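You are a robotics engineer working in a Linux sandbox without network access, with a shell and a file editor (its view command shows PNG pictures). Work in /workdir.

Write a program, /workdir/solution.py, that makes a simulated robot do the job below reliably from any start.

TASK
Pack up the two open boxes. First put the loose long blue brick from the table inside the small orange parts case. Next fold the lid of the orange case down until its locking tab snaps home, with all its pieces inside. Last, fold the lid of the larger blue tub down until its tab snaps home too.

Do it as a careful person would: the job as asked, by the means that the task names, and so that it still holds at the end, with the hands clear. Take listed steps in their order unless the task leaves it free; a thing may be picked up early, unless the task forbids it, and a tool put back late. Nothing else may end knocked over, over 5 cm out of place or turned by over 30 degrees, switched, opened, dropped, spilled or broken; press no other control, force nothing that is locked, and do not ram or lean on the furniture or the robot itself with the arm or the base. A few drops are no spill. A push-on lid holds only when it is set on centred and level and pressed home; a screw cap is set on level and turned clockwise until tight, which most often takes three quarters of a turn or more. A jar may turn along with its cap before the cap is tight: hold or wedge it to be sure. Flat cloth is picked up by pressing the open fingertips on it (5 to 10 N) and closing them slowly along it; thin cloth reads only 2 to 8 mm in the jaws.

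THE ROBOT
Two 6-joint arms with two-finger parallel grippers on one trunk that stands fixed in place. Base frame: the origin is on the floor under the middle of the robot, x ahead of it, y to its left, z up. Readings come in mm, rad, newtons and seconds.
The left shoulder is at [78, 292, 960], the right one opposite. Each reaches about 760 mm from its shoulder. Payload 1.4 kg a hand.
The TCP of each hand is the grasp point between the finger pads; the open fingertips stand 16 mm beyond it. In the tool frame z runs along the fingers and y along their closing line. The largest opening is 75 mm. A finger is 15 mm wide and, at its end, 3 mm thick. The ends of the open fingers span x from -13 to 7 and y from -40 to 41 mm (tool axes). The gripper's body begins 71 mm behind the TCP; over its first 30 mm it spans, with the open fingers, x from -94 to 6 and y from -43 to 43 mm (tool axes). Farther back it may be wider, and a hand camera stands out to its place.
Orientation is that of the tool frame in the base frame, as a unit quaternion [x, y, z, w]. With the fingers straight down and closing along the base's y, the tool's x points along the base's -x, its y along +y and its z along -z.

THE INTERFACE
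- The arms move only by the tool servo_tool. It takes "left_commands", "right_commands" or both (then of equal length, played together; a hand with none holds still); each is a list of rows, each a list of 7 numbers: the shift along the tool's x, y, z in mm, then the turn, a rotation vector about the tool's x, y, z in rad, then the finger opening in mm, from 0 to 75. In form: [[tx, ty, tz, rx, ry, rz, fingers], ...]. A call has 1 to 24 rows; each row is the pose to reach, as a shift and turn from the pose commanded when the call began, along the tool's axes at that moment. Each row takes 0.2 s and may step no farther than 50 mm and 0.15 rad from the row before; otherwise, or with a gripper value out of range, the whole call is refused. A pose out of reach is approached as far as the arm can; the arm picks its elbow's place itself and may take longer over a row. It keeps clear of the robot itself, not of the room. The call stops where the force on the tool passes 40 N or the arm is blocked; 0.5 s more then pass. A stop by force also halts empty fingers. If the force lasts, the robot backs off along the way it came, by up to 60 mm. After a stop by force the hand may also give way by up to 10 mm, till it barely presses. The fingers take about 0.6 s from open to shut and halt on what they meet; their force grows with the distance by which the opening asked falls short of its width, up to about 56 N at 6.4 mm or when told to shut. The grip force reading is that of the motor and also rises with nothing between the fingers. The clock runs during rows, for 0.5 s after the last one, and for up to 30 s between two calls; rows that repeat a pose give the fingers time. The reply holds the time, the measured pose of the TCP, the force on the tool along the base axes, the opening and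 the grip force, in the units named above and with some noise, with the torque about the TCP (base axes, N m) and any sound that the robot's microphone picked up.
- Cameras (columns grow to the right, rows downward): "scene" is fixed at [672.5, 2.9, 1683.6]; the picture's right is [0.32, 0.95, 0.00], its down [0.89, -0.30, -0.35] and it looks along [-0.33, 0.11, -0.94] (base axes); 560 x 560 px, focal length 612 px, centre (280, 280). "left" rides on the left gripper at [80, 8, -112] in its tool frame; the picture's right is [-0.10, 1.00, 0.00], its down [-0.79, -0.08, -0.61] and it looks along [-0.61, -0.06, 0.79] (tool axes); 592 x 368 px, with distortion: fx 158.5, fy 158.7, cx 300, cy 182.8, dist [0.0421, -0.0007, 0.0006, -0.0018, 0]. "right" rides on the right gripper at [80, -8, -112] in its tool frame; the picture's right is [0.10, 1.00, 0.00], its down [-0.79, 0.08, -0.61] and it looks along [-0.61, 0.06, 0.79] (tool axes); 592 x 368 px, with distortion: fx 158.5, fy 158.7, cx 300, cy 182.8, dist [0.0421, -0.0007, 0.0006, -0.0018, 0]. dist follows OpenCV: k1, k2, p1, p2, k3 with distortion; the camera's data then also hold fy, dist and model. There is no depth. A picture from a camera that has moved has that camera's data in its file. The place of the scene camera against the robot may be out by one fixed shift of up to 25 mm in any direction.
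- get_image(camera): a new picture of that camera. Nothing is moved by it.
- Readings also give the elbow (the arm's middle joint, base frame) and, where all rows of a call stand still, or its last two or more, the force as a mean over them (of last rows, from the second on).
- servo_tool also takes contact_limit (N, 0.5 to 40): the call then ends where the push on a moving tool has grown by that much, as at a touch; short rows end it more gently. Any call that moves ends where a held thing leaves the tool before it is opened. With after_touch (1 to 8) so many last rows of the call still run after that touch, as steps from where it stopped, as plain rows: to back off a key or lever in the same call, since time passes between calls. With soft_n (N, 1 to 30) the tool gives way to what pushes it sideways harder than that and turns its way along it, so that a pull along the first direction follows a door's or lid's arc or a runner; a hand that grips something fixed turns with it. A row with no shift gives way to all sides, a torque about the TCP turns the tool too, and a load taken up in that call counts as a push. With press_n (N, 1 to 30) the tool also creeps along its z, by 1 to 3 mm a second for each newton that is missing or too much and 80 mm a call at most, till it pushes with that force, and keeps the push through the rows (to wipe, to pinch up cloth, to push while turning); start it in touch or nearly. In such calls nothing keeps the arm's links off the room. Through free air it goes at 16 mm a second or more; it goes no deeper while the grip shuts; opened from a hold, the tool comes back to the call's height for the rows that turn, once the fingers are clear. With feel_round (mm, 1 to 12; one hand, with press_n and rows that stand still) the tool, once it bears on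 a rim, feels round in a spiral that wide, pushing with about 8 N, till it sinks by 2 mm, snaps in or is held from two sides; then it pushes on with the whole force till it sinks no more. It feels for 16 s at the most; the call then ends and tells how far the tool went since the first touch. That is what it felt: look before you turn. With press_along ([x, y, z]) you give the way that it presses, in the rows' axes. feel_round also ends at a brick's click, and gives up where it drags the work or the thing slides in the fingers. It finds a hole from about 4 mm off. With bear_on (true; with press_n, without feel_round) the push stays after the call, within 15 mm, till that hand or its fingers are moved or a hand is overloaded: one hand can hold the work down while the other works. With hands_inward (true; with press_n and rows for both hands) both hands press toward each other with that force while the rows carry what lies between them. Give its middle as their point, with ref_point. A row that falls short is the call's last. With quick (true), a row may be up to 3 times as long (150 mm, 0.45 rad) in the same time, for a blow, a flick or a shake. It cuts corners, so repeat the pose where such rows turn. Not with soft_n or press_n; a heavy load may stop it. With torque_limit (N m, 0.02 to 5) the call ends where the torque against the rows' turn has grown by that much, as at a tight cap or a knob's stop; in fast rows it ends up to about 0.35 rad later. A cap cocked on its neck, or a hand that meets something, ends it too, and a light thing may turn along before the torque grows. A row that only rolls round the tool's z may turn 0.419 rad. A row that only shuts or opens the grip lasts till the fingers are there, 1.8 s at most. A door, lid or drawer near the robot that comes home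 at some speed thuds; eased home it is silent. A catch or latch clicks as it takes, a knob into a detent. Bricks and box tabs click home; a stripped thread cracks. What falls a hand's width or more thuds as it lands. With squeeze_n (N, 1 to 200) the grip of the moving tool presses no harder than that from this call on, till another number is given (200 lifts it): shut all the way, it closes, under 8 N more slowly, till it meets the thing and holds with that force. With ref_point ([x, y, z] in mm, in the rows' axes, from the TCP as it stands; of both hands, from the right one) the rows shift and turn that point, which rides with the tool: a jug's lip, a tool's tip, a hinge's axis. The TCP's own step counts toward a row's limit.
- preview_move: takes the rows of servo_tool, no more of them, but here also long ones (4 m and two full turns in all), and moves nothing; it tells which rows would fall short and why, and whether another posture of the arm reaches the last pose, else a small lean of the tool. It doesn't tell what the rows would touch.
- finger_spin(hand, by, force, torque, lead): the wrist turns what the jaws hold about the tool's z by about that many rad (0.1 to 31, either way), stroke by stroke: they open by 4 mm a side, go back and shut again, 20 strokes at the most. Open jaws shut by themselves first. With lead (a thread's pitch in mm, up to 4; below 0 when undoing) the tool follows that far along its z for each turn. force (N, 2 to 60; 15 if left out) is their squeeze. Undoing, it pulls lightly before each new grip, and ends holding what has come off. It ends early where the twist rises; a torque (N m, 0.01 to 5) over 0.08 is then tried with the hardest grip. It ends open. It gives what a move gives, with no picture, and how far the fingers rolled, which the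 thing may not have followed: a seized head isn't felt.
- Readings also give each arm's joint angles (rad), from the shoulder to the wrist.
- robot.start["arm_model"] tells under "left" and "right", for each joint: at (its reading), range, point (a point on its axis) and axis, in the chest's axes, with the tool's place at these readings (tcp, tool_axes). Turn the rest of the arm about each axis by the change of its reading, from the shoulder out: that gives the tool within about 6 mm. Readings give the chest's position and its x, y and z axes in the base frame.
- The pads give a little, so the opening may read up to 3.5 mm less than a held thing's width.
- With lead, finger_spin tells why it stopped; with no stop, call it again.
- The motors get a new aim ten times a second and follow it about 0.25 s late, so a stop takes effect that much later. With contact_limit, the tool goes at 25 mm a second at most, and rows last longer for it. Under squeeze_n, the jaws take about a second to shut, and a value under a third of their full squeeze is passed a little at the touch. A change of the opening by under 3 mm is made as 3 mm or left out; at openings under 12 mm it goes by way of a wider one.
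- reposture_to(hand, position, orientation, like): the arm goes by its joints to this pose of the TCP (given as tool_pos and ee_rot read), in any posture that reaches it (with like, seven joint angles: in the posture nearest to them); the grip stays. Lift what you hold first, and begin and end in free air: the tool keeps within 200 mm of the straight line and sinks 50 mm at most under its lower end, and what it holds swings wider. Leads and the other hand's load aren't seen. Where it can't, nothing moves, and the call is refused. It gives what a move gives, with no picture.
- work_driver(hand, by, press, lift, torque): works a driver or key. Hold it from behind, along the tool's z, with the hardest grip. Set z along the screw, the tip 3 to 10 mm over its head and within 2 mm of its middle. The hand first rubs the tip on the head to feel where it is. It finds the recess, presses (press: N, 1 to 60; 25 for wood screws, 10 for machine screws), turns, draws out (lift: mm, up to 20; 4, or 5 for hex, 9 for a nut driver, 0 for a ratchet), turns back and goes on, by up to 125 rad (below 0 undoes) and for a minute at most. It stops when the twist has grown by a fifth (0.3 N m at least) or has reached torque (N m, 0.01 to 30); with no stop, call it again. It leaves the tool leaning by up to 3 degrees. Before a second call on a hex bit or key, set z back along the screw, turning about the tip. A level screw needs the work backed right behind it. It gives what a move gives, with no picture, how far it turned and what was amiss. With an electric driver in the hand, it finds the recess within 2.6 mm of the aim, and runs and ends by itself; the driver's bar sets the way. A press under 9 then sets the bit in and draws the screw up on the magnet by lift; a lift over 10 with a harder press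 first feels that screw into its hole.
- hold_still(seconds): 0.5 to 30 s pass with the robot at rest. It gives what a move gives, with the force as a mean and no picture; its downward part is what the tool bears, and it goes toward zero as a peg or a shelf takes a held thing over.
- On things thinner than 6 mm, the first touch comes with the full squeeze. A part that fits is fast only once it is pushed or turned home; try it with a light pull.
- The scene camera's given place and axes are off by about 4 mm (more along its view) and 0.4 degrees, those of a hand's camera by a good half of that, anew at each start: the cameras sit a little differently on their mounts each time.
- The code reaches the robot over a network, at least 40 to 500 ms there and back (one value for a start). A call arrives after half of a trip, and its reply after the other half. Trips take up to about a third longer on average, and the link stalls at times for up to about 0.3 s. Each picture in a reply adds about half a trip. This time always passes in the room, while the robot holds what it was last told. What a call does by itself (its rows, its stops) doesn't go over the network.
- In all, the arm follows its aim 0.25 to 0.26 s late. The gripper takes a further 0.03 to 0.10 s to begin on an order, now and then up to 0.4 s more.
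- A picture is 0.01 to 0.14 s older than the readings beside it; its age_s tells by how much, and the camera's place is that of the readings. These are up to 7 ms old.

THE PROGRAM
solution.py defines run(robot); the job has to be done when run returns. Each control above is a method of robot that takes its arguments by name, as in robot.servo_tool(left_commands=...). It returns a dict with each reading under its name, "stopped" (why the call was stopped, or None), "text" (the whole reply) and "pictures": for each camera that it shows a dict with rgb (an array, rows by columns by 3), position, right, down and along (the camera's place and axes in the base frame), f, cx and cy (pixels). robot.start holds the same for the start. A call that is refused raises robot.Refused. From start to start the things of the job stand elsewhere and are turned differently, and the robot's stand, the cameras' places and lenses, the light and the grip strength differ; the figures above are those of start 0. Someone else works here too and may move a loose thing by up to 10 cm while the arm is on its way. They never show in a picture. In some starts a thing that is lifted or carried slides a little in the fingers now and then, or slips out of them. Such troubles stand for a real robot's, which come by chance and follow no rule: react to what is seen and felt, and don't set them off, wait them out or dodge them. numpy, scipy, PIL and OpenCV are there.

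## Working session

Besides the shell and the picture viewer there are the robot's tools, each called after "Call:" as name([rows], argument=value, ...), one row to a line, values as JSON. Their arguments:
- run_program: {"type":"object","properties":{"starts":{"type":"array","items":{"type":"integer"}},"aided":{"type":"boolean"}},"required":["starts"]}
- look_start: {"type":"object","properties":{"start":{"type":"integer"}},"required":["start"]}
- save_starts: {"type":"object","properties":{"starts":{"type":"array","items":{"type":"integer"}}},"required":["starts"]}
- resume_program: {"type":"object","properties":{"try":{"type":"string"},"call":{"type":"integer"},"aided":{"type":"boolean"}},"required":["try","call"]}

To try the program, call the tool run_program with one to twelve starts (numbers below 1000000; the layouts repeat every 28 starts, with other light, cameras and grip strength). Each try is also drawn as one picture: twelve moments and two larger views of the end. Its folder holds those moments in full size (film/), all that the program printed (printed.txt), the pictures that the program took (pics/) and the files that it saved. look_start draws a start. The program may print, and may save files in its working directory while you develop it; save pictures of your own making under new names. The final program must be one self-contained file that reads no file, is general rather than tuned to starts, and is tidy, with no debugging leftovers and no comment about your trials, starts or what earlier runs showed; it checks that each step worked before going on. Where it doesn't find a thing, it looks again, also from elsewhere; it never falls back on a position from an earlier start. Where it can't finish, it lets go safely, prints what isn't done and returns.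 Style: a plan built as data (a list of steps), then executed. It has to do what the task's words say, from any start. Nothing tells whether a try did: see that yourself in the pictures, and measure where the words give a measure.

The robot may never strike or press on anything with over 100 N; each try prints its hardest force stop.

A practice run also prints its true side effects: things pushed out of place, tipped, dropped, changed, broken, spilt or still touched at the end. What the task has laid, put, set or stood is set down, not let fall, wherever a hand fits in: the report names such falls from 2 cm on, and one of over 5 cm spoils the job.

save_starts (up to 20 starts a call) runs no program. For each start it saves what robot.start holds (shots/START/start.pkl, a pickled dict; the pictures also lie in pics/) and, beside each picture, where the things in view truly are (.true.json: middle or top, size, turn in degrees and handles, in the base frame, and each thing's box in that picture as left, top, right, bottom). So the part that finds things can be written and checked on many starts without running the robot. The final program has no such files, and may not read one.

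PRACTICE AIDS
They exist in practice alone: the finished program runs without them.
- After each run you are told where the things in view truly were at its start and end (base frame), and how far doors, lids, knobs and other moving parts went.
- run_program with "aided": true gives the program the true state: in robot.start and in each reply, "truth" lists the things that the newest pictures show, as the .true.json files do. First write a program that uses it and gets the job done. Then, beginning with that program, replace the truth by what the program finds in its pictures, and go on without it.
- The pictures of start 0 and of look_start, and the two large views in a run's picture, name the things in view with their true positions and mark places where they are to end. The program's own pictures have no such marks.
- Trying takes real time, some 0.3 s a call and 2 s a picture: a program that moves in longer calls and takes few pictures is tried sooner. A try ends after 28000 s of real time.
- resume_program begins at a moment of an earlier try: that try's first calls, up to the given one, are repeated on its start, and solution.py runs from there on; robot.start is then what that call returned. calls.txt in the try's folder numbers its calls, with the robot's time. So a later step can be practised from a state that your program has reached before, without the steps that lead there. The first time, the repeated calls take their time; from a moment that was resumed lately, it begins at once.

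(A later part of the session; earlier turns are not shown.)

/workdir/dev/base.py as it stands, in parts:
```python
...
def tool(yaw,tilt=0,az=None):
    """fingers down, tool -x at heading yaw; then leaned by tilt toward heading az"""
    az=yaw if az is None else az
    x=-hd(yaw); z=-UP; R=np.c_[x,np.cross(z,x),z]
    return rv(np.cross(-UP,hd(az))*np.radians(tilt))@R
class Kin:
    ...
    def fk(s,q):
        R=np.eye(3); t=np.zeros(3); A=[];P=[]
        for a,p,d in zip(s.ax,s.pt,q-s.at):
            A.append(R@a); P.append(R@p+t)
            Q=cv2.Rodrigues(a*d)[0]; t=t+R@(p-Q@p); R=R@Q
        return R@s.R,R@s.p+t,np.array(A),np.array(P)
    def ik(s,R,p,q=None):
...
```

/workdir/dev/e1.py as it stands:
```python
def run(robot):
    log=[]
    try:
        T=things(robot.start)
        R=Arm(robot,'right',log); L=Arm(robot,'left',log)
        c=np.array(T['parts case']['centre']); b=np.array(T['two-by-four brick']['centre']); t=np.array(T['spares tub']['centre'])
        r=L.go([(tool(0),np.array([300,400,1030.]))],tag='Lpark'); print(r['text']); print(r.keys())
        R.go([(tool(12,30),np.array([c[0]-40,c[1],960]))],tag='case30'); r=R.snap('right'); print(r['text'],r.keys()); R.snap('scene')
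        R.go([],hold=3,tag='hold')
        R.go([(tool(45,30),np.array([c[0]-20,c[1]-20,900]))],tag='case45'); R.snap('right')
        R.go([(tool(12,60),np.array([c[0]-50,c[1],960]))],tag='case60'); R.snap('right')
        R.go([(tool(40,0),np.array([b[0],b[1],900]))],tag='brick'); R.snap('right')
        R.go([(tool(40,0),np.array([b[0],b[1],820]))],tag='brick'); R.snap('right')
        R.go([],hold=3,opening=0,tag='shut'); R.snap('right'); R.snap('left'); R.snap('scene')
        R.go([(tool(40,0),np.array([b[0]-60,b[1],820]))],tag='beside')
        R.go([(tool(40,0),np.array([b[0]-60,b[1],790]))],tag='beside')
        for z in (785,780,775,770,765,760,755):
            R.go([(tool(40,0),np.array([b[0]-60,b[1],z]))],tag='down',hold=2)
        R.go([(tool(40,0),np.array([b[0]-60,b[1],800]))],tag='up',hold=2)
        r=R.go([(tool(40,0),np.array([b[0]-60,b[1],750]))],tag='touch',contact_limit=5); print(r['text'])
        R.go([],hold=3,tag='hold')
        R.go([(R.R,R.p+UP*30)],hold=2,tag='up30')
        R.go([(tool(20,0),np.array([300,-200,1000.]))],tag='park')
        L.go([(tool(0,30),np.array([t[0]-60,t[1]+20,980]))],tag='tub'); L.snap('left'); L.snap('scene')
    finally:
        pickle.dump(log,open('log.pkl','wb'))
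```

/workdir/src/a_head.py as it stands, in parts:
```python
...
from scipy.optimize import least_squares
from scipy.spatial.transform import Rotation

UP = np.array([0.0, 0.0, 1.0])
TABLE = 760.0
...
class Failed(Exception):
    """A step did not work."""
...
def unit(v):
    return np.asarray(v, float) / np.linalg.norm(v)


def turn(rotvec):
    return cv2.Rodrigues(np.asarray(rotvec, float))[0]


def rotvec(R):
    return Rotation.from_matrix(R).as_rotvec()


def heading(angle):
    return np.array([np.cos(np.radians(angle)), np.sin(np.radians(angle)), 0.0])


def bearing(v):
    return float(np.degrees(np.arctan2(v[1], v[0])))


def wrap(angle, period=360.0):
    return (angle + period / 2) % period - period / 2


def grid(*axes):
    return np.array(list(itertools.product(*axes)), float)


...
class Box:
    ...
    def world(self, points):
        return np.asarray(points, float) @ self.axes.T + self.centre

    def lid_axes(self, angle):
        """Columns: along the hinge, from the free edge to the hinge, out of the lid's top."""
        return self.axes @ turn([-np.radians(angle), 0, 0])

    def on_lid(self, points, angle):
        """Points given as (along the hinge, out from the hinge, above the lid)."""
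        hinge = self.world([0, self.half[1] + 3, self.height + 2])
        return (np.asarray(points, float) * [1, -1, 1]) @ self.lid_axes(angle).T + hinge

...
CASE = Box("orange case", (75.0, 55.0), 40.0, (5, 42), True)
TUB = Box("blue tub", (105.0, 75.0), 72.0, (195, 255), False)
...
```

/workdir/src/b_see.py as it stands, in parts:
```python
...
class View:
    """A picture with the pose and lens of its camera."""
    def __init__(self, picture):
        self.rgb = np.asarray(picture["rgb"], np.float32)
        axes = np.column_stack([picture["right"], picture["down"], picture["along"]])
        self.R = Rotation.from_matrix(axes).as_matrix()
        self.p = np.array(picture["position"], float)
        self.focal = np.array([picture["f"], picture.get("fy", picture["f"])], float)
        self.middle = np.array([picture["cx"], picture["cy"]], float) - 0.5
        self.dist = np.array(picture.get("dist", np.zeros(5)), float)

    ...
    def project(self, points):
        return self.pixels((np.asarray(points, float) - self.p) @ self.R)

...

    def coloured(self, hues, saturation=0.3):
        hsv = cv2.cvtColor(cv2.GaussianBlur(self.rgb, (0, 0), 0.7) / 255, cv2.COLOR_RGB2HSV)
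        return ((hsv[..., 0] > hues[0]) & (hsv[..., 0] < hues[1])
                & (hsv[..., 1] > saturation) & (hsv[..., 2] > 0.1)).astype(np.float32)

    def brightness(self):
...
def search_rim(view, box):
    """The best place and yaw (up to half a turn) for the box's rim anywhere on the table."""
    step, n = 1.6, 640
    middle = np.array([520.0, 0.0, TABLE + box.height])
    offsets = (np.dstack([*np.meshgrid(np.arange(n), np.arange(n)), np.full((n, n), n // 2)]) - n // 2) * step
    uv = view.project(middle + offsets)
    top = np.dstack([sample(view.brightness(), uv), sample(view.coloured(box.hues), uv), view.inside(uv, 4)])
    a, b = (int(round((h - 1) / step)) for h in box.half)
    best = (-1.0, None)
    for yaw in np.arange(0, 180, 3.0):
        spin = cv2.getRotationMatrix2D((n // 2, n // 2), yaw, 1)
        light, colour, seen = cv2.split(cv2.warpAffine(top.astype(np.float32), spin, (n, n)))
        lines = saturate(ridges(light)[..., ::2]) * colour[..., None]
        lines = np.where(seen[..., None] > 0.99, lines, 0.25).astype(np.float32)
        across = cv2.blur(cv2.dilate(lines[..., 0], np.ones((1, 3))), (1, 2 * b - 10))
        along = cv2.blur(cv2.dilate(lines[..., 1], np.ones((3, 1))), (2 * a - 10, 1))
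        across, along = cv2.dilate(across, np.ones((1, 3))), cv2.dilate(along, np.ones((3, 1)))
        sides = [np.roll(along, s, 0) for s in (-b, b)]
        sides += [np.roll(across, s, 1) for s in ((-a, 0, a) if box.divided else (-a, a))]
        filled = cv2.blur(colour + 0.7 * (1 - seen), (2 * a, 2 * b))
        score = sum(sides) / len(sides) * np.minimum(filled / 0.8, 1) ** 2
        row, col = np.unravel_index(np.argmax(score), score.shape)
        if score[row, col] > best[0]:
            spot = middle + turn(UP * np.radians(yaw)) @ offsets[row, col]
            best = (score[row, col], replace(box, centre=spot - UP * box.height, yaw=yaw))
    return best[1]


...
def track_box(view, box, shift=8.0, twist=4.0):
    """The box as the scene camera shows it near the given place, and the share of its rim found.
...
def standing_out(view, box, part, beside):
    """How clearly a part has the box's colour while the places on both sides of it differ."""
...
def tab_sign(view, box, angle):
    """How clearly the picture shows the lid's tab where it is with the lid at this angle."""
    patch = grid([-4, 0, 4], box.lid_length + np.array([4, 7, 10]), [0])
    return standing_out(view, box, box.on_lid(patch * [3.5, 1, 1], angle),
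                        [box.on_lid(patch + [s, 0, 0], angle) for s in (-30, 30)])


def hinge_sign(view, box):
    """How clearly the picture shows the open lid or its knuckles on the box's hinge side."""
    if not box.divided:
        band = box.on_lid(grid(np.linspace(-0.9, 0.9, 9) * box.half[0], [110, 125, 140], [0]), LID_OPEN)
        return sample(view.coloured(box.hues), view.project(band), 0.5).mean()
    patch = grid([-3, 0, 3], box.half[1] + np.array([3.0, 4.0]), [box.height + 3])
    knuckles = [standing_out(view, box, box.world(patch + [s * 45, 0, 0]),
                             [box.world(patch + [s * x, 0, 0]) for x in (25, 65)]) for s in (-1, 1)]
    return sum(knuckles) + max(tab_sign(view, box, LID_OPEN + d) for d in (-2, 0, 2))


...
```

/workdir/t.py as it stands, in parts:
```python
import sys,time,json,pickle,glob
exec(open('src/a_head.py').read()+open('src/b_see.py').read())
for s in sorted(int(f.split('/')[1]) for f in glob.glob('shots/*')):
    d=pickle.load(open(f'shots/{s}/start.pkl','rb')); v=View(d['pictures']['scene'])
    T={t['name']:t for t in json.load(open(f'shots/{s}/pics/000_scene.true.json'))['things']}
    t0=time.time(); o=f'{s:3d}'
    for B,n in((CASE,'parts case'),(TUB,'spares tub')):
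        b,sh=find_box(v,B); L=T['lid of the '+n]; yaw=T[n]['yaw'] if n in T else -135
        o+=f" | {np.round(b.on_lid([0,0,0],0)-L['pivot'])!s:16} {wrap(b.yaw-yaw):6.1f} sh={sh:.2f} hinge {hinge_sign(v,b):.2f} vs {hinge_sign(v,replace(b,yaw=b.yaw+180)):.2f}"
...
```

```bash
cd /workdir; python3 - <<'E'
s=open('src/b_see.py').read()
s=s.replace('''    """The best place and yaw (up to half a turn) for the box's rim anywhere on the table."""''','''    """The few best places and yaws (up to half a turn) for the box's rim, with their scores."""''')
s=s.replace("    best = (-1.0, None)\n","    found = []\n")
s=s.replace('''        row, col = np.unravel_index(np.argmax(score), score.shape)
        if score[row, col] > best[0]:
            spot = middle + turn(UP * np.radians(yaw)) @ offsets[row, col]
            best = (score[row, col], replace(box, centre=spot - UP * box.height, yaw=yaw))
    return best[1]
''','''        for _ in range(3):
            row, col = np.unravel_index(np.argmax(score), score.shape)
            spot = middle + turn(UP * np.radians(yaw)) @ offsets[row, col]
            found.append((score[row, col], replace(box, centre=spot - UP * box.height, yaw=yaw)))
            cv2.circle(score, (int(col), int(row)), 6, 0.0, -1)
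    return sorted(found, key=lambda pair: -pair[0])[:12]
''').replace("        score = sum(sides) / len(sides) * np.minimum(filled / 0.8, 1) ** 2\n","        score = np.float32(sum(sides) / len(sides) * np.minimum(filled / 0.8, 1) ** 2)\n")
i=s.index('def hinge_sign')
s=s[:i]+'''def silhouette(view, box):
    """A mask of the box with its lid."""
    a, b = box.half
    mask = np.zeros(view.rgb.shape[:2], np.uint8)
    for part in (box.world(grid([2 - a, a - 2], [2 - b, b - 2], [0, box.height])),
                 box.on_lid(grid([-a, a], [0, box.lid_length], [-1.5, 1.5]), box.lid)):
        hull = cv2.convexHull(np.round(view.project(part) * 8).astype(np.int32))
        cv2.fillConvexPoly(mask, hull, 1, shift=3)
    return mask > 0


def overlap(view, box):
    """How well the box's silhouette agrees with the pixels of its colour, from 0 to 1."""
    model, seen = silhouette(view, box), view.coloured(box.hues) > 0
    return np.sum(model & seen) / max(np.sum(model | seen), 1)


def lid_sign(view, box):
    """How clearly the picture shows the lid at the box's lid angle. The case's lid is clear but for its tab."""
    return tab_sign(view, box, box.lid) if box.divided else overlap(view, box) ** 4


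def knuckle_sign(view, box):
    patch = grid([-3, 0, 3], box.half[1] + np.array([3.0, 4.0]), [box.height + 3])
    return sum(standing_out(view, box, box.world(patch + [s * 45, 0, 0]),
                            [box.world(patch + [s * x, 0, 0]) for x in (25, 65)]) for s in (-1, 1))


def find_box(view, box):
    """The box, searched all over the table, and the share of its rim found."""
    def both_ways(b):
        return [replace(b, yaw=wrap(b.yaw + d)) for d in (0, 180)]

    places = search_rim(view, box)
    if box.divided:
        found, share = track_box(view, places[0][1], 2.5, 1.5)
        return max(both_ways(found), key=lambda b: knuckle_sign(view, b) + lid_sign(view, b)), share
    rated = [(score * lid_sign(view, b), b) for score, place in places for b in both_ways(place)]
    return track_box(view, max(rated, key=lambda pair: pair[0])[1], 2.5, 1.5)

'''
s=s.replace('''    def coloured(self, hues, saturation=0.3):
        hsv = cv2.cvtColor(cv2.GaussianBlur(self.rgb, (0, 0), 0.7) / 255, cv2.COLOR_RGB2HSV)
        return ((hsv[..., 0] > hues[0]) & (hsv[..., 0] < hues[1])
                & (hsv[..., 1] > saturation) & (hsv[..., 2] > 0.1)).astype(np.float32)
''','''    def coloured(self, hues, saturation=0.3):
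        hue, purity, value = self.hsv
        return np.float32((hue > hues[0]) & (hue < hues[1]) & (purity > saturation) & (value > 0.1))
''').replace('''        axes = np.column_stack([picture["right"]''','''        self.hsv = cv2.split(cv2.cvtColor(cv2.GaussianBlur(self.rgb, (0, 0), 0.7) / 255, cv2.COLOR_RGB2HSV))
        axes = np.column_stack([picture["right"]''')
open('src/b_see.py','w').write(s)
E
cat > t_scene.py <<'E'
import sys,time,json,pickle,glob
exec(open('src/a_head.py').read()+open('src/b_see.py').read())
for s in sorted(int(f.split('/')[1]) for f in glob.glob('shots/*')):
    if len(sys.argv)>1 and s<int(sys.argv[1]): continue
    d=pickle.load(open(f'shots/{s}/start.pkl','rb')); v=View(d['pictures']['scene'])
    T={t['name']:t for t in json.load(open(f'shots/{s}/pics/000_scene.true.json'))['things']}
    t0=time.time(); o=f'{s:3d}'
    for B,n in((CASE,'parts case'),(TUB,'spares tub')):
        b,sh=find_box(v,B); L=T['lid of the '+n]; yaw=T[n]['yaw'] if n in T else -135; f=replace(b,yaw=b.yaw+180)
        lid=max(range(0,120,3),key=lambda a:lid_sign(v,replace(b,lid=a)))
        o+=f" | {np.round(b.on_lid([0,0,0],0)-L['pivot'])!s:16} {wrap(b.yaw-yaw):6.1f} sh={sh:.2f} lid {lid} {lid_sign(v,b):.2f}/{lid_sign(v,f):.2f}"+(f" kn {knuckle_sign(v,b):.2f}/{knuckle_sign(v,f):.2f}" if B.divided else '')
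    print(o,round(time.time()-t0,1))
E
python3 t_scene.py
```

```text
  0 | [ 1. -1.  8.]       1.0 sh=1.00 lid 114 1.71/0.00 kn 1.98/0.18 | [-3.  1.  8.]       0.2 sh=0.94 lid 117 0.86/0.06 6.6
  1 | [-2.  1.  9.]      -0.6 sh=1.00 lid 111 0.51/0.00 kn 2.66/0.20 | [-0.  2.  8.]      -0.2 sh=0.99 lid 114 0.83/0.03 6.7
  2 | [  4. -11.   1.]   -0.3 sh=0.99 lid 111 0.47/0.00 kn 1.98/0.36 | [ 4. -9.  3.]      -0.2 sh=0.95 lid 114 0.83/0.03 6.4
  3 | [11. 10.  2.]      -0.2 sh=1.00 lid 111 0.40/0.00 kn 2.10/0.21 | [12. 11.  2.]      -0.3 sh=0.93 lid 114 0.86/0.06 6.1
  4 | [ 3. -2.  8.]       0.1 sh=1.00 lid 117 0.60/0.28 kn 1.95/0.29 | [ 1. -1.  7.]       0.1 sh=1.00 lid 117 0.66/0.02 6.1
  5 | [-1.  4.  5.]       0.3 sh=1.00 lid 111 0.50/0.13 kn 2.07/0.11 | [-2.  6.  8.]       0.0 sh=0.98 lid 117 0.73/0.02 6.8
  6 | [ 2. -3.  6.]       0.2 sh=1.00 lid 84 0.88/0.10 kn 0.75/0.14 | [ 1. -3.  5.]       0.1 sh=1.00 lid 117 0.80/0.03 6.2
  7 | [11.  5.  7.]      -0.1 sh=1.00 lid 117 0.69/0.49 kn 2.64/0.17 | [11.  7.  8.]      -0.1 sh=0.96 lid 117 0.85/0.04 5.9
  8 | [ 6. -5. 16.]      -0.1 sh=1.00 lid 84 0.16/0.00 kn 1.71/0.33 | [ 6. -3. 19.]      -0.3 sh=0.94 lid 114 0.79/0.05 6.2
  9 | [ -5. -10.   9.]   -0.2 sh=1.00 lid 72 0.37/0.00 kn 1.61/0.35 | [-4. -9.  8.]      -0.3 sh=0.96 lid 114 0.76/0.05 6.3
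 10 | [ 3.  6. 15.]       0.0 sh=1.00 lid 111 0.19/0.00 kn 2.02/0.14 | [ 3.  9. 15.]      -0.2 sh=0.85 lid 114 0.78/0.05 5.5
 11 | [-1. -1. 10.]       0.8 sh=0.98 lid 117 0.63/0.00 kn 2.28/0.12 | [-5.  0.  9.]       0.3 sh=0.94 lid 117 0.87/0.05 5.9
 12 | [ 1. -1.  0.]       0.7 sh=1.00 lid 114 1.43/0.09 kn 1.21/0.21 | [-3.  2.  3.]       0.6 sh=0.98 lid 114 0.74/0.04 6.5
 13 | [-3. -3. 15.]       0.1 sh=1.00 lid 111 0.51/0.07 kn 2.84/0.36 | [-5. -2. 17.]       0.3 sh=0.99 lid 114 0.87/0.03 6.6
 14 | [-9.  5. 11.]      -0.3 sh=1.00 lid 114 1.20/0.12 kn 1.18/0.23 | [-10.   6.  12.]   -0.0 sh=0.96 lid 117 0.87/0.06 7.0
 15 | [ 1. -9.  8.]      -0.2 sh=0.98 lid 114 0.67/0.05 kn 0.48/0.10 | [ 1. -8.  8.]       0.1 sh=0.99 lid 114 0.78/0.03 7.0
 16 | [ 8.  3. 10.]       0.3 sh=1.00 lid 111 0.52/0.02 kn 2.06/0.34 | [6. 4. 8.]          0.1 sh=1.00 lid 114 0.81/0.03 6.8
 17 | [1. 1. 4.]          0.4 sh=0.99 lid 51 0.54/0.02 kn 1.28/0.43 | [-1.  4. -1.]       0.1 sh=0.92 lid 114 0.72/0.05 6.3
 18 | [ 7. -9. 14.]      -0.4 sh=1.00 lid 114 2.05/0.08 kn 2.09/0.07 | [ 7. -8. 11.]      -0.3 sh=0.96 lid 114 0.81/0.05 6.5
 19 | [ 5. -1. 17.]      -0.1 sh=1.00 lid 114 1.48/0.05 kn 1.13/0.31 | [ 6.  0. 17.]      -0.1 sh=0.95 lid 114 0.75/0.05 6.2
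 20 | [-4. -5. 17.]      -0.2 sh=0.98 lid 42 0.13/0.00 kn 2.76/0.27 | [-3. -3. 19.]      -0.3 sh=1.00 lid 114 0.86/0.05 6.3
 21 | [-8.  2. 14.]      -0.4 sh=1.00 lid 114 2.00/0.00 kn 1.72/0.24 | [-7.  3. 17.]      -0.4 sh=0.94 lid 117 0.83/0.06 5.5
 22 | [2. 0. 6.]          0.2 sh=0.99 lid 111 0.49/0.29 kn 2.22/0.23 | [1. 1. 7.]          0.1 sh=0.93 lid 114 0.84/0.03 5.9
 23 | [7. 1. 6.]          0.7 sh=0.99 lid 63 0.44/0.31 kn 2.40/0.10 | [ 2.  1. 10.]       0.6 sh=0.98 lid 114 0.73/0.03 6.8
 24 | [ 0. -3.  4.]      -0.1 sh=1.00 lid 111 0.55/0.13 kn 2.76/0.19 | [ 1. -1.  5.]      -0.2 sh=0.98 lid 114 0.84/0.03 6.6
 25 | [-2. -2.  6.]       0.7 sh=1.00 lid 111 0.52/0.45 kn 2.58/0.27 | [-6. -1.  8.]       0.7 sh=0.94 lid 114 0.78/0.03 6.8
 26 | [ 12. -11.  12.]    0.1 sh=0.96 lid 111 0.61/0.04 kn 1.76/0.10 | [11. -9. 10.]       0.1 sh=1.00 lid 114 0.75/0.03 5.5
 27 | [ 5.  4. 16.]       0.2 sh=1.00 lid 111 0.51/0.00 kn 2.88/0.70 | [ 5.  6. 14.]       0.2 sh=1.00 lid 114 0.85/0.03 5.7
```

```bash
cd /workdir; cat > t.py <<'E'
import sys; sys.path.insert(0,'dev'); from base import *; from geo import *
np.set_printoptions(precision=3,suppress=True,linewidth=200)
log=pickle.load(open('runs/004_start4/log.pkl','rb')); st=pickle.load(open('shots/4/start.pkl','rb'))
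K={s:Kin(st,s) for s in('left','right')}
idx=[0,1,3,4,5,6]
for tag,side,R,p,r in log:
    if side=='pic' or not (tag.startswith('press') or tag in('overtab','up')): continue
    q=np.array(r[side+'_joint angles'])[idx]; Rc,pc,A,P=K[side].fk(q)
    J=np.r_[np.cross(A,pc-P).T/1000,A.T]
    tau=J.T@np.r_[r[side+'_force'],r[side+'_wrist_torque']]
    qc,n=K[side].ik(R,p,q)
    print(tag,'dq',q-qc,'tau',np.round(tau,2),r[side+'_force'],r[side+'_wrist_torque'],'lever',J[2])
E
python3 t.py
```

```text
overtab dq [-0.005  0.023  0.001  0.003 -0.007 -0.007] tau [-0.57 -0.15 -1.3  -1.4   0.18 -0.11] [6.1, 0.6, -1.2] [0.0, 0.05, 0.05] lever [ 0.    -0.482 -0.263 -0.013 -0.001  0.   ]
press5 dq [-0.005  0.002 -0.005  0.007 -0.007 -0.007] tau [-0.21 -2.07 -3.1  -2.24  0.04 -0.05] [9.3, 2.4, 1.8] [-0.01, 0.13, 0.02] lever [ 0.    -0.486 -0.267 -0.019 -0.001  0.   ]
press-5 dq [-0.005 -0.014 -0.013  0.025 -0.007 -0.006] tau [-0.21 -3.33 -3.89 -2.38  0.03 -0.06] [9.7, 2.5, 4.3] [-0.01, 0.15, 0.03] lever [ 0.    -0.486 -0.269 -0.02  -0.001  0.   ]
press-15 dq [-0.003 -0.032 -0.018  0.043 -0.007 -0.006] tau [-0.25 -4.94 -4.29 -1.88  0.06 -0.02] [7.4, 1.8, 8.3] [-0.03, 0.15, -0.01] lever [ 0.    -0.486 -0.27  -0.022 -0.001  0.   ]
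press-25 dq [-0.003 -0.048 -0.024  0.061 -0.006 -0.006] tau [-0.38 -5.85 -4.43 -1.5   0.07 -0.05] [5.9, 1.0, 10.7] [-0.01, 0.19, 0.02] lever [ 0.    -0.486 -0.27  -0.022 -0.001  0.   ]
press-40 dq [-0.003 -0.074 -0.031  0.088 -0.006 -0.006] tau [-0.29 -7.06 -4.16 -0.5   0.07 -0.07] [1.6, -0.2, 14.5] [-0.04, 0.2, 0.05] lever [ 0.    -0.487 -0.271 -0.024 -0.001  0.   ]
press-55 dq [-0.003 -0.097 -0.04   0.06  -0.006 -0.006] tau [-0.11 -7.63 -3.51  0.4   0.01 -0.02] [-3.3, -1.3, 16.6] [-0.04, 0.18, 0.03] lever [ 0.    -0.501 -0.285 -0.038 -0.001 -0.   ]
press-70 dq [-0.003 -0.123 -0.05   0.092 -0.006 -0.006] tau [-0.37 -9.97 -4.81  0.25  0.06 -0.03] [-3.3, -1.8, 21.3] [-0.02, 0.2, 0.02] lever [ 0.    -0.502 -0.286 -0.039 -0.001 -0.   ]
up dq [-0.003  0.001  0.034 -0.022 -0.006 -0.006] tau [ 0.32  1.01  0.32 -0.28 -0.13  0.01] [0.9, 0.9, -2.4] [0.04, -0.04, 0.02] lever [ 0.    -0.484 -0.269 -0.017 -0.001  0.   ]
overtab dq [0.007 0.025 0.017 0.01  0.026 0.011] tau [ 0.04 -0.69 -2.08 -1.98  0.04  0.02] [8.4, 0.0, -0.2] [0.05, 0.07, 0.02] lever [ 0.    -0.447 -0.237  0.015  0.004 -0.001]
press5 dq [0.004 0.016 0.022 0.005 0.026 0.008] tau [ 0.02 -0.68 -1.59 -1.36  0.02  0.03] [5.8, 0.0, 0.1] [0.03, 0.05, 0.03] lever [ 0.    -0.448 -0.238  0.012  0.004 -0.001]
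press-5 dq [0.004 0.012 0.012 0.016 0.026 0.008] tau [ 0.65 -2.39 -3.59 -2.57 -0.2   0.06] [10.7, -1.2, 2.4] [0.01, 0.01, 0.01] lever [ 0.    -0.448 -0.238  0.011  0.004 -0.001]
press-15 dq [ 0.001 -0.01   0.019  0.023  0.026  0.007] tau [ 0.16 -2.21 -2.51 -1.45  0.03  0.04] [5.9, -0.3, 3.2] [0.08, -0.04, 0.04] lever [ 0.    -0.447 -0.239  0.009  0.004 -0.001]
press-25 dq [ 0.002 -0.026  0.013  0.037  0.026  0.007] tau [ 0.26 -3.27 -2.84 -1.15 -0.05  0.04] [4.8, -0.5, 5.9] [0.02, -0.03, 0.02] lever [ 0.    -0.447 -0.24   0.008  0.004 -0.001]
press-40 dq [ 0.002 -0.048 -0.001  0.067  0.026  0.004] tau [ 0.04 -6.2  -4.75 -1.45  0.04  0.01] [6.3, 0.0, 12.1] [0.0, 0.02, 0.02] lever [ 0.    -0.447 -0.241  0.006  0.004 -0.001]
press-55 dq [-0.    -0.069 -0.014  0.098  0.026  0.003] tau [ 0.08 -7.46 -4.63 -0.6   0.04  0.03] [2.5, -0.2, 15.8] [0.01, -0.07, 0.04] lever [ 0.    -0.447 -0.242  0.005  0.004 -0.001]
press-70 dq [-0.002 -0.096 -0.021  0.127  0.026  0.001] tau [-0.02 -8.66 -4.26  0.48  0.06 -0.02] [-2.2, 0.0, 19.7] [-0.03, -0.14, -0.01] lever [ 0.    -0.447 -0.242  0.004  0.004 -0.001]
up dq [0.005 0.003 0.008 0.01  0.026 0.005] tau [-0.33  1.79  3.06  2.7   0.17 -0.08] [-11.3, 0.6, -2.7] [0.07, -0.04, -0.05] lever [ 0.    -0.452 -0.244  0.007  0.004 -0.001]
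```

```bash
cd /workdir; cat > src/c_arm.py <<'E'

# ---------------------------------------------------------------- the arms

JOINTS = [0, 1, 3, 4, 5, 6]
STIFFNESS = np.array([80.0, 80.0, 80.0, 20.0, 10.0, 10.0])
TIP = np.array([-3.0, 0.0, 16.0])
FINGER_BALLS = np.array([(-3, 1, 11, 6), (-5, 3, -2, 9), (-8, 6, -16, 12), (-13, 9, -34, 17), (-18, 13, -56, 21)])
HAND_BALLS = np.array([(x, y, -86, 25) for x in (-15, -45, -76) for y in (-28, 28)]
                      + [(-44, 0, -125, 34), (-44, 0, -166, 36), (15, 0, -135, 14), (48, 0, -132, 14), (87, 0, -125, 24)])


def hand_axes(yaw, lean=0.0):
    """Fingers down with the camera behind them, then leaned forward toward the heading yaw."""
    forward = heading(yaw)
    side = np.cross(UP, forward)
    return turn(-side * np.radians(lean)) @ np.column_stack([-forward, side, -UP])


def tip_at(R, point):
    return R, np.asarray(point, float) - R @ TIP


def angle_about(axis, a, b):
    return np.arctan2(axis @ np.cross(a, b), a @ b - (a @ axis) * (b @ axis))


class Chain:
    """Kinematics of one arm: a yaw joint, three parallel joints and a two-joint wrist."""

    def __init__(self, model, chest):
        self.rest = np.array(model["at"])[JOINTS]
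        self.limits = np.array(model["range"])[JOINTS]
        self.points = np.array(model["point"])[JOINTS] + chest
        self.axes = np.array([unit(a) for a in np.array(model["axis"])[JOINTS]])
        self.tcp = np.array(model["tcp"]) + chest
        self.tool = Rotation.from_matrix(np.array(model["tool_axes"]).T).as_matrix()
        self.wrist = self.points[5] + self.axes[5] * (self.axes[5] @ (self.points[4] - self.points[5]))

    def frames(self, q):
        """The tool's pose, and each joint's axis and a point on it."""
        R, shift, axes, points = np.eye(3), np.zeros(3), [], []
        for axis, point, angle in zip(self.axes, self.points, q - self.rest):
            axes.append(R @ axis)
            points.append(R @ point + shift)
            R = R @ turn(axis * angle)
            shift = points[-1] - R @ point
        return R @ self.tool, R @ self.tcp + shift, np.array(axes), np.array(points)

    def pose(self, q):
        return self.frames(q)[:2]

    def solve(self, R, p, margin=0.08):
        """The joint angles for a tool pose, or None where it is too near the limits of reach."""
        a, c = self.axes, self.points
        whole = R @ self.tool.T
        wrist = p + whole @ (self.wrist - self.tcp)
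        yaw = angle_about(a[0], np.cross(a[1], UP), wrist - c[0])
        back = turn(-a[0] * yaw)
        whole, wrist = back @ whole, back @ (wrist - c[0]) + c[0]
        spindle = whole @ a[5]
        sense = a[1] @ np.cross(a[4], a[5])
        swing = np.sign(sense) * (np.arcsin(np.clip(a[1] @ spindle, -1, 1)) - np.arcsin(a[1] @ a[5]))
        pitch = angle_about(a[1], a[5], spindle)
        roll = a[5] @ rotvec(turn(-a[4] * swing) @ turn(-a[1] * pitch) @ whole)
        span = wrist - turn(a[1] * pitch) @ (self.wrist - c[3]) - c[1]
        upper, fore = c[2] - c[1], c[3] - c[2]
        cosine = (span @ span - upper @ upper - fore @ fore) / (2 * np.linalg.norm(upper) * np.linalg.norm(fore))
        if abs(cosine) > np.cos(4 * margin):
            return None
        elbow = np.arccos(cosine) - angle_about(a[1], upper, fore)
        shoulder = angle_about(a[1], upper + turn(a[1] * elbow) @ fore, span)
        q = self.rest + [yaw, shoulder, elbow, pitch - shoulder - elbow, swing, roll]
        q = wrap(q, 2 * np.pi)
        return q if np.all((q > self.limits[:, 0] + margin) & (q < self.limits[:, 1] - margin)) else None

    def strain(self, q):
        """Zero for an easy posture, about one at the limits."""
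        slack = np.minimum(q - self.limits[:, 0], self.limits[:, 1] - q) - [0, 0, 0.5, 0, 0, 0]
        return np.sum(np.clip(1 - slack / 0.35, 0, None) ** 2)

    def yielding(self, q, force):
        """How far the joints must be driven past a contact for the tip to push with this force."""
        R, p, axes, points = self.frames(q)
        return np.cross(axes, p + R @ TIP - points) @ force / 1000 / STIFFNESS

    def balls(self, q, opening):
        """Centres and radii of balls that cover the arm; those of the fingers come first."""
        R, p, axes, points = self.frames(q)
        fingers = [(x, s * (opening / 2 + y), z, r) for x, y, z, r in FINGER_BALLS for s in (-1, 1)]
        hand = np.vstack([fingers, HAND_BALLS])
        wrist = p + R @ self.tool.T @ (self.wrist - self.tcp)
        out = unit(points[4] - wrist)
        links = [wrist + 68 * out, (wrist + points[3]) / 2 + 48 * out]
        links += list(np.linspace(points[3], points[2], 6))
        return np.vstack([hand[:, :3] @ R.T + p, links]), np.r_[hand[:, 3], np.full(len(links), 43.0)]


class Obstacles:
    """A set of blocks, each given as (centre, axes, half sizes)."""

    def __init__(self, blocks):
        self.centres, self.axes, self.halves = (np.array(part, float) for part in zip(*blocks))

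    def gaps(self, centres, radii):
        """For each ball, its distance from the nearest block."""
        local = np.abs(np.einsum("bki,kij->bkj", centres[:, None] - self.centres, self.axes)) - self.halves
        distance = np.linalg.norm(np.maximum(local, 0), axis=2) + np.minimum(local.max(axis=2), 0)
        return distance.min(axis=1) - radii


def wall_blocks(box):
    (a, b), h = box.half, box.height / 2
    walls = [((x, 0), (1.5, b)) for x in ((-a, 0, a) if box.divided else (-a, a))] + [((0, y), (a, 1.5)) for y in (-b, b)]
    return [(box.world([*place, h]), box.axes, (*half, h)) for place, half in walls]


def lid_blocks(box):
    axes, length = box.lid_axes(box.lid), box.lid_length
    return [(box.on_lid([0, length / 2, 0], box.lid), axes, (box.half[0], length / 2, 2)),
            (box.on_lid([0, length + 6, -5], box.lid), axes, (20, 7, 8))]


def lamp_block(case):
    """The space over the table beyond the case, where the desk lamp's shade hangs."""
    beyond = case.axes[:, 1] * np.sign(case.axes[:, 1] @ heading(-45))
    return case.centre + 160 * beyond + 420 * UP, case.axes, (110, 90, 140)


class Arm:
    """One arm. Poses are those of the true hand among the things; error tells how they differ from readings."""

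    def __init__(self, robot, side):
        self.robot, self.side, self.reply = robot, side, robot.start
        self.chain = Chain(robot.start["arm_model"][side], np.array(robot.start["chest position"]))
        self.error = self.lead = (np.eye(3), np.zeros(3))
        self.commanded = self.goal = self.reading
        self.opening = 75.0
        self.heard = ""

    @property
    def reading(self):
        return Rotation.from_quat(self.reply[self.side + "_ee_rot"]).as_matrix(), np.array(self.reply[self.side + "_tool_pos"])

    @property
    def pose(self):
        R, p = self.reading
        return self.error[0] @ R, p + self.error[1]

    @property
    def joints(self):
        return np.array(self.reply[self.side + "_joint angles"])[JOINTS]

    @property
    def width(self):
        return self.reply[self.side + "_opening"]

    @property
    def tip(self):
        R, p = self.pose
        return p + R @ TIP

    def as_read(self, pose):
        return self.error[0].T @ pose[0], pose[1] - self.error[1]

    def solve(self, pose, margin=0.08):
        return self.chain.solve(*self.as_read(pose), margin)

    def gaps(self, q, obstacles, opening):
        centres, radii = self.chain.balls(q, opening)
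        return obstacles.gaps(centres + self.error[1], radii)

    def send(self, poses):
        """Command these poses, one a row. False if the arm was stopped or fell short."""
        for first in range(0, len(poses), 24):
            part = poses[first:first + 24]
            R0, p0 = self.commanded
            rows = [[*map(float, R0.T @ (p - p0)), *map(float, rotvec(R0.T @ R)), self.opening] for R, p in part]
            self.reply = self.robot.servo_tool(**{self.side + "_commands": rows})
            self.heard += self.reply["text"]
            self.commanded = part[-1]
            if self.reply["stopped"] or "out of reach" in self.reply["text"]:
                self.commanded = self.goal = self.reading
                self.lead = (np.eye(3), np.zeros(3))
                return False
        return True

    def drive(self, poses, step):
        """Go through poses as read, in rows of at most step mm."""
        rows = [self.commanded]
        for R, p in poses:
            R, p = self.lead[0] @ R, p + self.lead[1]
            R0, p0 = rows[-1]
            spin = rotvec(R0.T @ R)
            count = int(max(np.linalg.norm(p - p0) / step, np.linalg.norm(spin) / min(0.005 * step, 0.14))) + 1
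            rows += [(R0 @ turn(spin * t), p0 + (p - p0) * t) for t in np.arange(1, count + 1) / count]
        self.goal = poses[-1]
        return self.send(rows[1:])

    def move(self, *poses, step=15.0):
        return self.drive([self.as_read(pose) for pose in poses], step)

    def settle(self, tolerance=2.5, rounds=4):
        """Lead the command until the soft joints have really arrived."""
        for _ in range(rounds):
            R, p = self.reading
            miss, twist = self.goal[1] - p, rotvec(self.goal[0] @ R.T)
            if np.linalg.norm(miss) < tolerance and np.linalg.norm(twist) < 0.03:
                break
            lead = self.lead[1] + 0.8 * miss
            if np.linalg.norm(lead) > 35:
                return False
            self.lead = (turn(0.6 * twist) @ self.lead[0], lead)
            if not self.drive([self.goal], 15.0):
                return False
        return True

    def grip(self, opening):
        self.opening = float(opening)
        return self.send([self.commanded] * 3)

    def route(self, goal, obstacles):
        """Joint postures that lead to the goal posture clear of the obstacles."""
        start = self.joints
        nodes = [start, goal]
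        for R, p in (self.chain.pose(start), self.chain.pose(goal)):
            inward = unit((self.chain.points[0] - p) * [1, 1, 0])
            spots = [p + up * UP + back * inward for up, back in grid([0, 50, 110], [0, 70, 160])[1:]]
            nodes += [q for q in (self.chain.solve(R, spot) for spot in spots) if q is not None]
        nodes += [np.array([yaw, 0.25, 1.6, 1.1, np.pi / 2, 0.0]) for yaw in (start[0], goal[0])]
        allowed = min(25.0, *(self.gaps(q, obstacles, self.opening).min() for q in (start, goal))) - 4
        costs = np.array([[0.05 + np.linalg.norm((a - b) * [1, 1, 0.7, 0.5, 0.4, 0.3]) for a in nodes] for b in nodes])
        checked = {}
        while True:
            previous = dijkstra(costs, indices=1, return_predecessors=True)[1]
            path = [0]
            while path[-1] != 1:
                path.append(previous[path[-1]])
            legs = [tuple(sorted(leg)) for leg in zip(path, path[1:])]
            if all(leg in checked for leg in legs):
                break
            for i, j in set(legs) - set(checked):
                way = np.linspace(nodes[i], nodes[j], int(costs[i, j] / 0.04) + 3)
                gaps = np.array([self.gaps(q, obstacles, self.opening).min() for q in way])
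                checked[i, j] = gaps.min()
                crowding = np.mean(np.clip(1 - gaps / 30, 0, None) ** 2)
                costs[i, j] = costs[j, i] = costs[i, j] * (1 + 8 * crowding) + max(allowed - gaps.min(), 0)
        if min(checked[leg] for leg in legs) < min(allowed, 5):
            raise Failed(f"the {self.side} arm finds no free way")
        return [nodes[i] for i in path]

    def travel(self, pose, obstacles):
        goal = self.solve(pose, 0.03)
        if goal is None:
            raise Failed(f"the {self.side} arm cannot reach that far")
        self.lead = (np.eye(3), np.zeros(3))
        for _ in range(3):
            nodes, poses = self.route(goal, obstacles), []
            for a, b in zip(nodes, nodes[1:]):
                poses += [self.chain.pose(q) for q in np.linspace(a, b, int(np.abs(b - a).max() / 0.07) + 2)[1:]]
            if self.drive(poses, 36.0):
                return
            if self.reply["stopped"]:
                break
        raise Failed(f"the {self.side} arm was stopped on its way")

    def choose(self, options, obstacles, opening, touching=0, wanted=25.0):
        """The best of the options (cost, poses): within reach, and clear but for the first touching balls."""
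        best, lowest = None, np.inf
        for cost, poses in sorted(options, key=lambda option: option[0]):
            if cost >= lowest:
                break
            postures = [self.solve(pose) for pose in poses]
            if any(q is None for q in postures):
                continue
            gap = min(self.gaps(q, obstacles, opening)[touching:].min() for q in postures)
            cost += max(map(self.chain.strain, postures)) + 3 * max(1 - gap / wanted, 0) ** 2
            if gap > 0 and cost < lowest:
                best, lowest = poses, cost
        return best

E
sed -i 's/^from scipy.spatial.transform/from scipy.sparse.csgraph import dijkstra\nfrom scipy.spatial.transform/' src/a_head.py
cat > dev/off.py <<'E'
import sys,time,json,pickle,glob
exec(''.join(open(f).read() for f in sorted(glob.glob('src/*.py'))))
np.set_printoptions(precision=2,suppress=True,linewidth=200)
class Fake:
    def __init__(s,n): s.start=pickle.load(open(f'shots/{n}/start.pkl','rb'))
def true_box(T,B):
    n='parts case' if B.divided else 'spares tub'; L=T['lid of the '+n]
    yaw=T[n]['yaw'] if n in T else bearing(L['axis'])+180
    b=replace(B,centre=np.zeros(3),yaw=yaw,lid=L['now'])
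    return replace(b,centre=(np.array(L['pivot'])-b.on_lid([0,0,0],0))*[1,1,0]+TABLE*UP)
def truth(n):
    T={t['name']:t for t in json.load(open(f'shots/{n}/pics/000_scene.true.json'))['things']}
    b=T['two-by-four brick']
    return true_box(T,CASE),true_box(T,TUB),np.array(b['centre']),b['yaw']
E
cat > t.py <<'E'
exec(open('dev/off.py').read())
rng=np.random.default_rng(0)
for side in('left','right'):
    A=Arm(Fake(4),side); e=[]
    for i in range(300):
        q=rng.uniform([-1,0,.7,-1.3,.3,-1.9],[1,1.5,2.4,1.3,2.8,1.9]); q2=A.chain.solve(*A.chain.pose(q),0.03)
        e.append(9 if q2 is None else np.abs(q-q2).max())
    print(np.percentile(e,[50,90,95,100]))
table=(np.array([700,0,TABLE-50]),np.eye(3),(600,800,50))
def pinch(box,end,slant,r,th,depth=12):
    ax=box.lid_axes(th); u=ax[:,0]*-end; e=-ax[:,1]
    z=u*np.cos(np.radians(slant))-e*np.sin(np.radians(slant)); x=-(e*np.cos(np.radians(slant))+u*np.sin(np.radians(slant)))
    return np.column_stack([x,np.cross(z,x),z]),box.on_lid([end*(box.half[0]-depth),r,0],th)
for n in range(28):
    case,tub,_,_=truth(n); A=Arm(Fake(n),'right'); o=f'{n:2d} {case.yaw:5.0f} '
    for box,ob in((case,wall_blocks(tub)+lid_blocks(tub)),(tub,lid_blocks(replace(case,lid=0)))):
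        O=Obstacles([table,lamp_block(case)]+wall_blocks(case)+wall_blocks(tub)+ob)
        end=-np.sign(box.axes[:,0]@heading(45))
        for sl in(0,15,30,45):
            P=[pinch(box,end,sl,box.lid_length-22,th) for th in(115,95,75,55,35)]
            P=[(P[0][0],P[0][1]-55*P[0][0][:,2])]+P+[(P[-1][0],P[-1][1]-55*P[-1][0][:,2])]
            Q=[A.solve(p) for p in P]
            o+=' '+(''.join('x' if q is None else '.' for q in Q).ljust(9) if any(q is None for q in Q) else f"{min(A.gaps(q,O,30).min() for q in Q):4.0f}/{max(map(A.chain.strain,Q)):.2f}")
        o+=' |'
    print(o)
E
python3 t.py
```

```text
[0. 0. 0. 0.]
[0. 0. 0. 0.]
 0    48  xxx...x     32/2.44    3/1.09 ......x   |   51/0.00   55/0.00   56/0.42 xxxxxxx   |
 1  -127  .....xx     32/1.50 x......   xx.....   |   51/0.00   55/0.00 .x.....   xxxxxxx   |
 2  -125  ....xxx   ......x      4/2.03 xx.....   |   51/0.00   55/0.00   57/0.45 xxxxxxx   |
 3  -135  ....xxx   .....xx      1/2.00  -43/0.95 |   51/0.00   55/0.00   57/0.44 xxxxxxx   |
 4  -124  .....xx     32/1.26 xx.....   xx.....   |   51/0.00   55/0.00 .x.....   xxxxxxx   |
 5  -147  ...xxxx   .....xx     -1/2.64  -47/1.03 |   51/0.00   55/0.00 .x.....   xxxxxxx   |
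 6    60  xx.....     32/1.56 .....xx   ....xxx   |   51/0.00   55/0.00 .x.....   xxxxxxx   |
 7  -135  ....xxx   .....xx      1/1.99  -43/0.93 |   51/0.00   55/0.00   57/0.45 xxxxxxx   |
 8  -135  .....xx   ......x      2/1.22 xx.....   |   51/0.00   55/0.00 .x.....   xxxxxxx   |
 9  -135  .....xx   ......x      2/1.22 xx.....   |   51/0.00   55/0.00 .x.....   xxxxxxx   |
10  -135  .....xx     32/1.27 xx.....   xx.....   |   51/0.05   55/0.00   57/0.00 xxx....   |
11  -136  ....xxx   ......x     -1/1.62  -46/0.57 |   51/0.00   55/0.00   57/0.43 xxxxxxx   |
12    44  xxxxxxx     32/3.22    4/1.61 ......x   |   51/0.00   55/0.00 .x.....   xxxxxxx   |
13  -135  ....xxx   .....xx      1/2.00  -43/0.95 |   51/0.00   55/0.00   56/0.45 xxxxxxx   |
14    39  xxx...x     32/2.18    1/0.83  -28/1.02 |   51/0.00   55/0.00 .x.....   xxxxxxx   |
15    44  xx.....     32/1.11 ......x   .....xx   |   51/0.00   55/0.00 .xx....   xxxxxx.   |
16  -135  ...xxxx   .....xx      2/3.32  -43/1.81 |   51/0.00   55/0.00   56/0.43 xxxxxxx   |
17  -135  .....xx   ......x      2/1.22 xx.....   |   51/0.00   55/0.00 .x.....   xxxxxxx   |
18    56  xxx...x     32/2.87   11/1.59 .....xx   |   51/0.00   55/0.00   57/0.43 xxxxxxx   |
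19    41  xxx....     32/2.22    6/1.06 .....xx   |   51/0.05   55/0.00   57/0.00 xxx....   |
20  -135  .....xx     32/1.28 xx.....   xx.....   |   51/0.06   55/0.00   56/0.00 xxx....   |
21    35  xxxxxxx     32/2.99    0/1.21  -32/0.05 |   51/0.00   55/0.00 .x.....   xxxxxxx   |
22  -135  .....xx   ......x      2/1.23 xx.....   |   51/0.00   55/0.00 .x.....   xxxxxxx   |
23  -135  .....xx   ......x      2/1.22 xx.....   |   51/0.00   55/0.00 .x.....   xxxxxxx   |
24  -135  .....xx     32/1.28 xx.....   xx.....   |   51/0.06   55/0.00   56/0.00 xxx....   |
25  -135  .....xx     32/1.28 xx.....   xx.....   |   51/0.05   55/0.00   57/0.00 xxx....   |
26  -135  ...xxxx   .....xx     -1/2.70  -45/1.17 |   51/0.00   55/0.00 ....xx.   xxxxxxx   |
27  -132  .....xx     32/0.67 xx.....   xx.....   |   51/0.00   55/0.00 .xx....   xxxxxx.   |
```

```bash
cd /workdir; cat > t.py <<'E'
exec(open('dev/off.py').read())
table=(np.array([700,0,TABLE-50]),np.eye(3),(600,800,50))
def pinch(box,end,slant,r,th,depth=12):
    ax=box.lid_axes(th); u=ax[:,0]*-end; e=-ax[:,1]
    z=u*np.cos(np.radians(slant))-e*np.sin(np.radians(slant)); x=-(e*np.cos(np.radians(slant))+u*np.sin(np.radians(slant)))
    return np.column_stack([x,np.cross(z,x),z]),box.on_lid([end*(box.half[0]-depth),r,0],th)
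def lampgap(A,q,tub,op=30):
    C,r=A.chain.balls(q,op); return (np.linalg.norm(C-(tub.centre*[1,1,0]+[124,-530,1105]),axis=1)-r-66).min()
for n in (0,2,3,4,5,6,8,10,12,14,15,16,18,19,21,26,27):
    case,tub,_,_=truth(n); A=Arm(Fake(n),'right'); o=f'{n:2d} {case.yaw:5.0f} '; box=case
    end=-np.sign(box.axes[:,0]@heading(45))
    for sl in(10,17,24,31,38):
        P=[pinch(box,end,sl,box.lid_length-22,th) for th in(115,100,85,70,60)]
        P=[(P[0][0],P[0][1]-45*P[0][0][:,2])]+P+[(P[-1][0],P[-1][1]-45*P[-1][0][:,2])]
        Q=[A.solve(p,-0.5) for p in P]
        if any(q is None for q in Q): o+=' | '+' '*24; continue
        Q=np.array(Q); S=np.minimum(Q-A.chain.limits[:,0],A.chain.limits[:,1]-Q); i,j=np.unravel_index(S.argmin(),S.shape)
        o+=f" | J{j+1}@{i} {S.min():5.2f} q={Q[i,j]:5.2f} L{min(lampgap(A,q,tub) for q in Q):3.0f}"
    print(o)
E
python3 t.py
```

```text
 0    48  |                          |                          |                          |                          |                         
 2  -125  |                          |                          |                          |                          |                         
 3  -135  |                          |                          |                          |                          |                         
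 4  -124  |                          |                          |                          |                          |                         
 5  -147  |                          |                          |                          |                          |                         
 6    60  |                          |                          |                          |                          |                         
 8  -135  |                          |                          |                          |                          |                         
10  -135  |                          |                          |                          |                          |                         
12    44  |                          |                          |                          |                          |                         
14    39  |                          |                          |                          |                          |                         
15    44  |                          |                          |                          |                          |                         
16  -135  |                          |                          |                          |                          |                         
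18    56  |                          |                          |                          |                          |                         
19    41  |                          |                          |                          |                          |                         
21    35  |                          |                          |                          |                          |                         
26  -135  |                          |                          |                          |                          |                         
27  -132  |                          |                          |                          |                          |                         
```

```bash
cd /workdir; sed -i 's/Q=\[A.solve(p,-0.5) for p in P\]/lim=A.chain.limits; A.chain.limits=lim*0+[-9,9]; Q=[A.solve(p,0.03) for p in P]; A.chain.limits=lim/' t.py; python3 t.py
```

```text
 0    48  | J4@0  0.22 q=-1.32 L127 | J3@0  0.35 q= 2.70 L105 | J3@0  0.43 q= 2.63 L 78 | J3@0  0.52 q= 2.53 L 53 | J5@6  0.60 q= 0.63 L 31
 2  -125  | J5@0  0.30 q= 0.33 L 84 | J5@0  0.33 q= 0.37 L 70 | J5@0  0.40 q= 0.43 L 52 | J5@0  0.48 q= 0.51 L 31 | J4@0  0.17 q= 1.36 L 10
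 3  -135  | J4@6  0.33 q=-1.20 L106 | J5@0  0.42 q= 0.46 L 92 | J5@0  0.46 q= 0.50 L 78 | J5@0  0.53 q= 0.56 L 62 | J5@0  0.60 q= 0.64 L 41
 4  -124  | J5@0  0.22 q= 0.25 L 93 | J5@0  0.28 q= 0.31 L 79 | J5@0  0.36 q= 0.40 L 66 |                          |                         
 5  -147  | J4@6  0.19 q=-1.35 L167 | J3@6  0.37 q= 2.68 L153 | J3@6  0.43 q= 2.62 L139 | J3@6  0.52 q= 2.54 L125 | J3@6  0.62 q= 2.43 L109
 6    60  | J5@6  0.16 q= 0.19 L143 | J5@6  0.23 q= 0.27 L124 | J5@6  0.33 q= 0.36 L107 | J4@6  0.38 q= 1.16 L 89 | J4@6  0.17 q= 1.37 L 67
 8  -135  | J5@0  0.36 q= 0.40 L105 | J5@0  0.38 q= 0.42 L 91 | J5@0  0.43 q= 0.47 L 78 | J5@0  0.50 q= 0.54 L 63 |                         
10  -135  | J5@0  0.25 q= 0.28 L105 | J5@0  0.30 q= 0.33 L 91 | J5@0  0.37 q= 0.41 L 78 |                          |                         
12    44  | J4@0  0.18 q=-1.36 L166 | J3@0  0.27 q= 2.78 L153 | J3@0  0.35 q= 2.71 L128 | J3@0  0.44 q= 2.61 L103 | J3@0  0.56 q= 2.49 L 80
14    39  | J4@0  0.22 q=-1.32 L152 | J3@0  0.39 q= 2.67 L138 | J3@0  0.47 q= 2.59 L114 | J3@0  0.57 q= 2.48 L 88 | J5@6  0.64 q= 0.67 L 64
15    44  | J4@0  0.35 q=-1.19 L143 | J5@6  0.42 q= 0.46 L127 | J5@6  0.45 q= 0.48 L101 | J5@6  0.50 q= 0.53 L 79 | J5@6  0.56 q= 0.60 L 58
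16  -135  | J4@6  0.28 q=-1.26 L130 | J5@0  0.39 q= 0.42 L116 | J5@0  0.44 q= 0.47 L102 | J5@0  0.51 q= 0.54 L 89 | J5@0  0.59 q= 0.62 L 70
18    56  | J4@1  0.25 q=-1.28 L131 | J3@0  0.30 q= 2.76 L103 | J3@0  0.36 q= 2.70 L 79 | J3@0  0.44 q= 2.61 L 57 | J3@0  0.54 q= 2.51 L 38
19    41  | J4@0  0.26 q=-1.28 L144 | J3@0  0.37 q= 2.68 L126 | J3@0  0.44 q= 2.62 L100 | J5@6  0.50 q= 0.53 L 76 | J5@6  0.57 q= 0.60 L 55
21    35  | J4@0  0.15 q=-1.38 L177 | J3@0  0.30 q= 2.75 L163 | J3@0  0.39 q= 2.66 L146 | J3@0  0.51 q= 2.55 L120 | J3@0  0.64 q= 2.41 L 95
26  -135  | J4@6  0.22 q=-1.31 L105 | J3@6  0.40 q= 2.65 L 91 | J3@6  0.46 q= 2.59 L 78 | J3@6  0.54 q= 2.51 L 60 | J5@0  0.62 q= 0.66 L 38
27  -132  | J5@0  0.31 q= 0.34 L 99 | J5@0  0.34 q= 0.37 L 85 | J5@0  0.40 q= 0.43 L 72 |                          |                         
```

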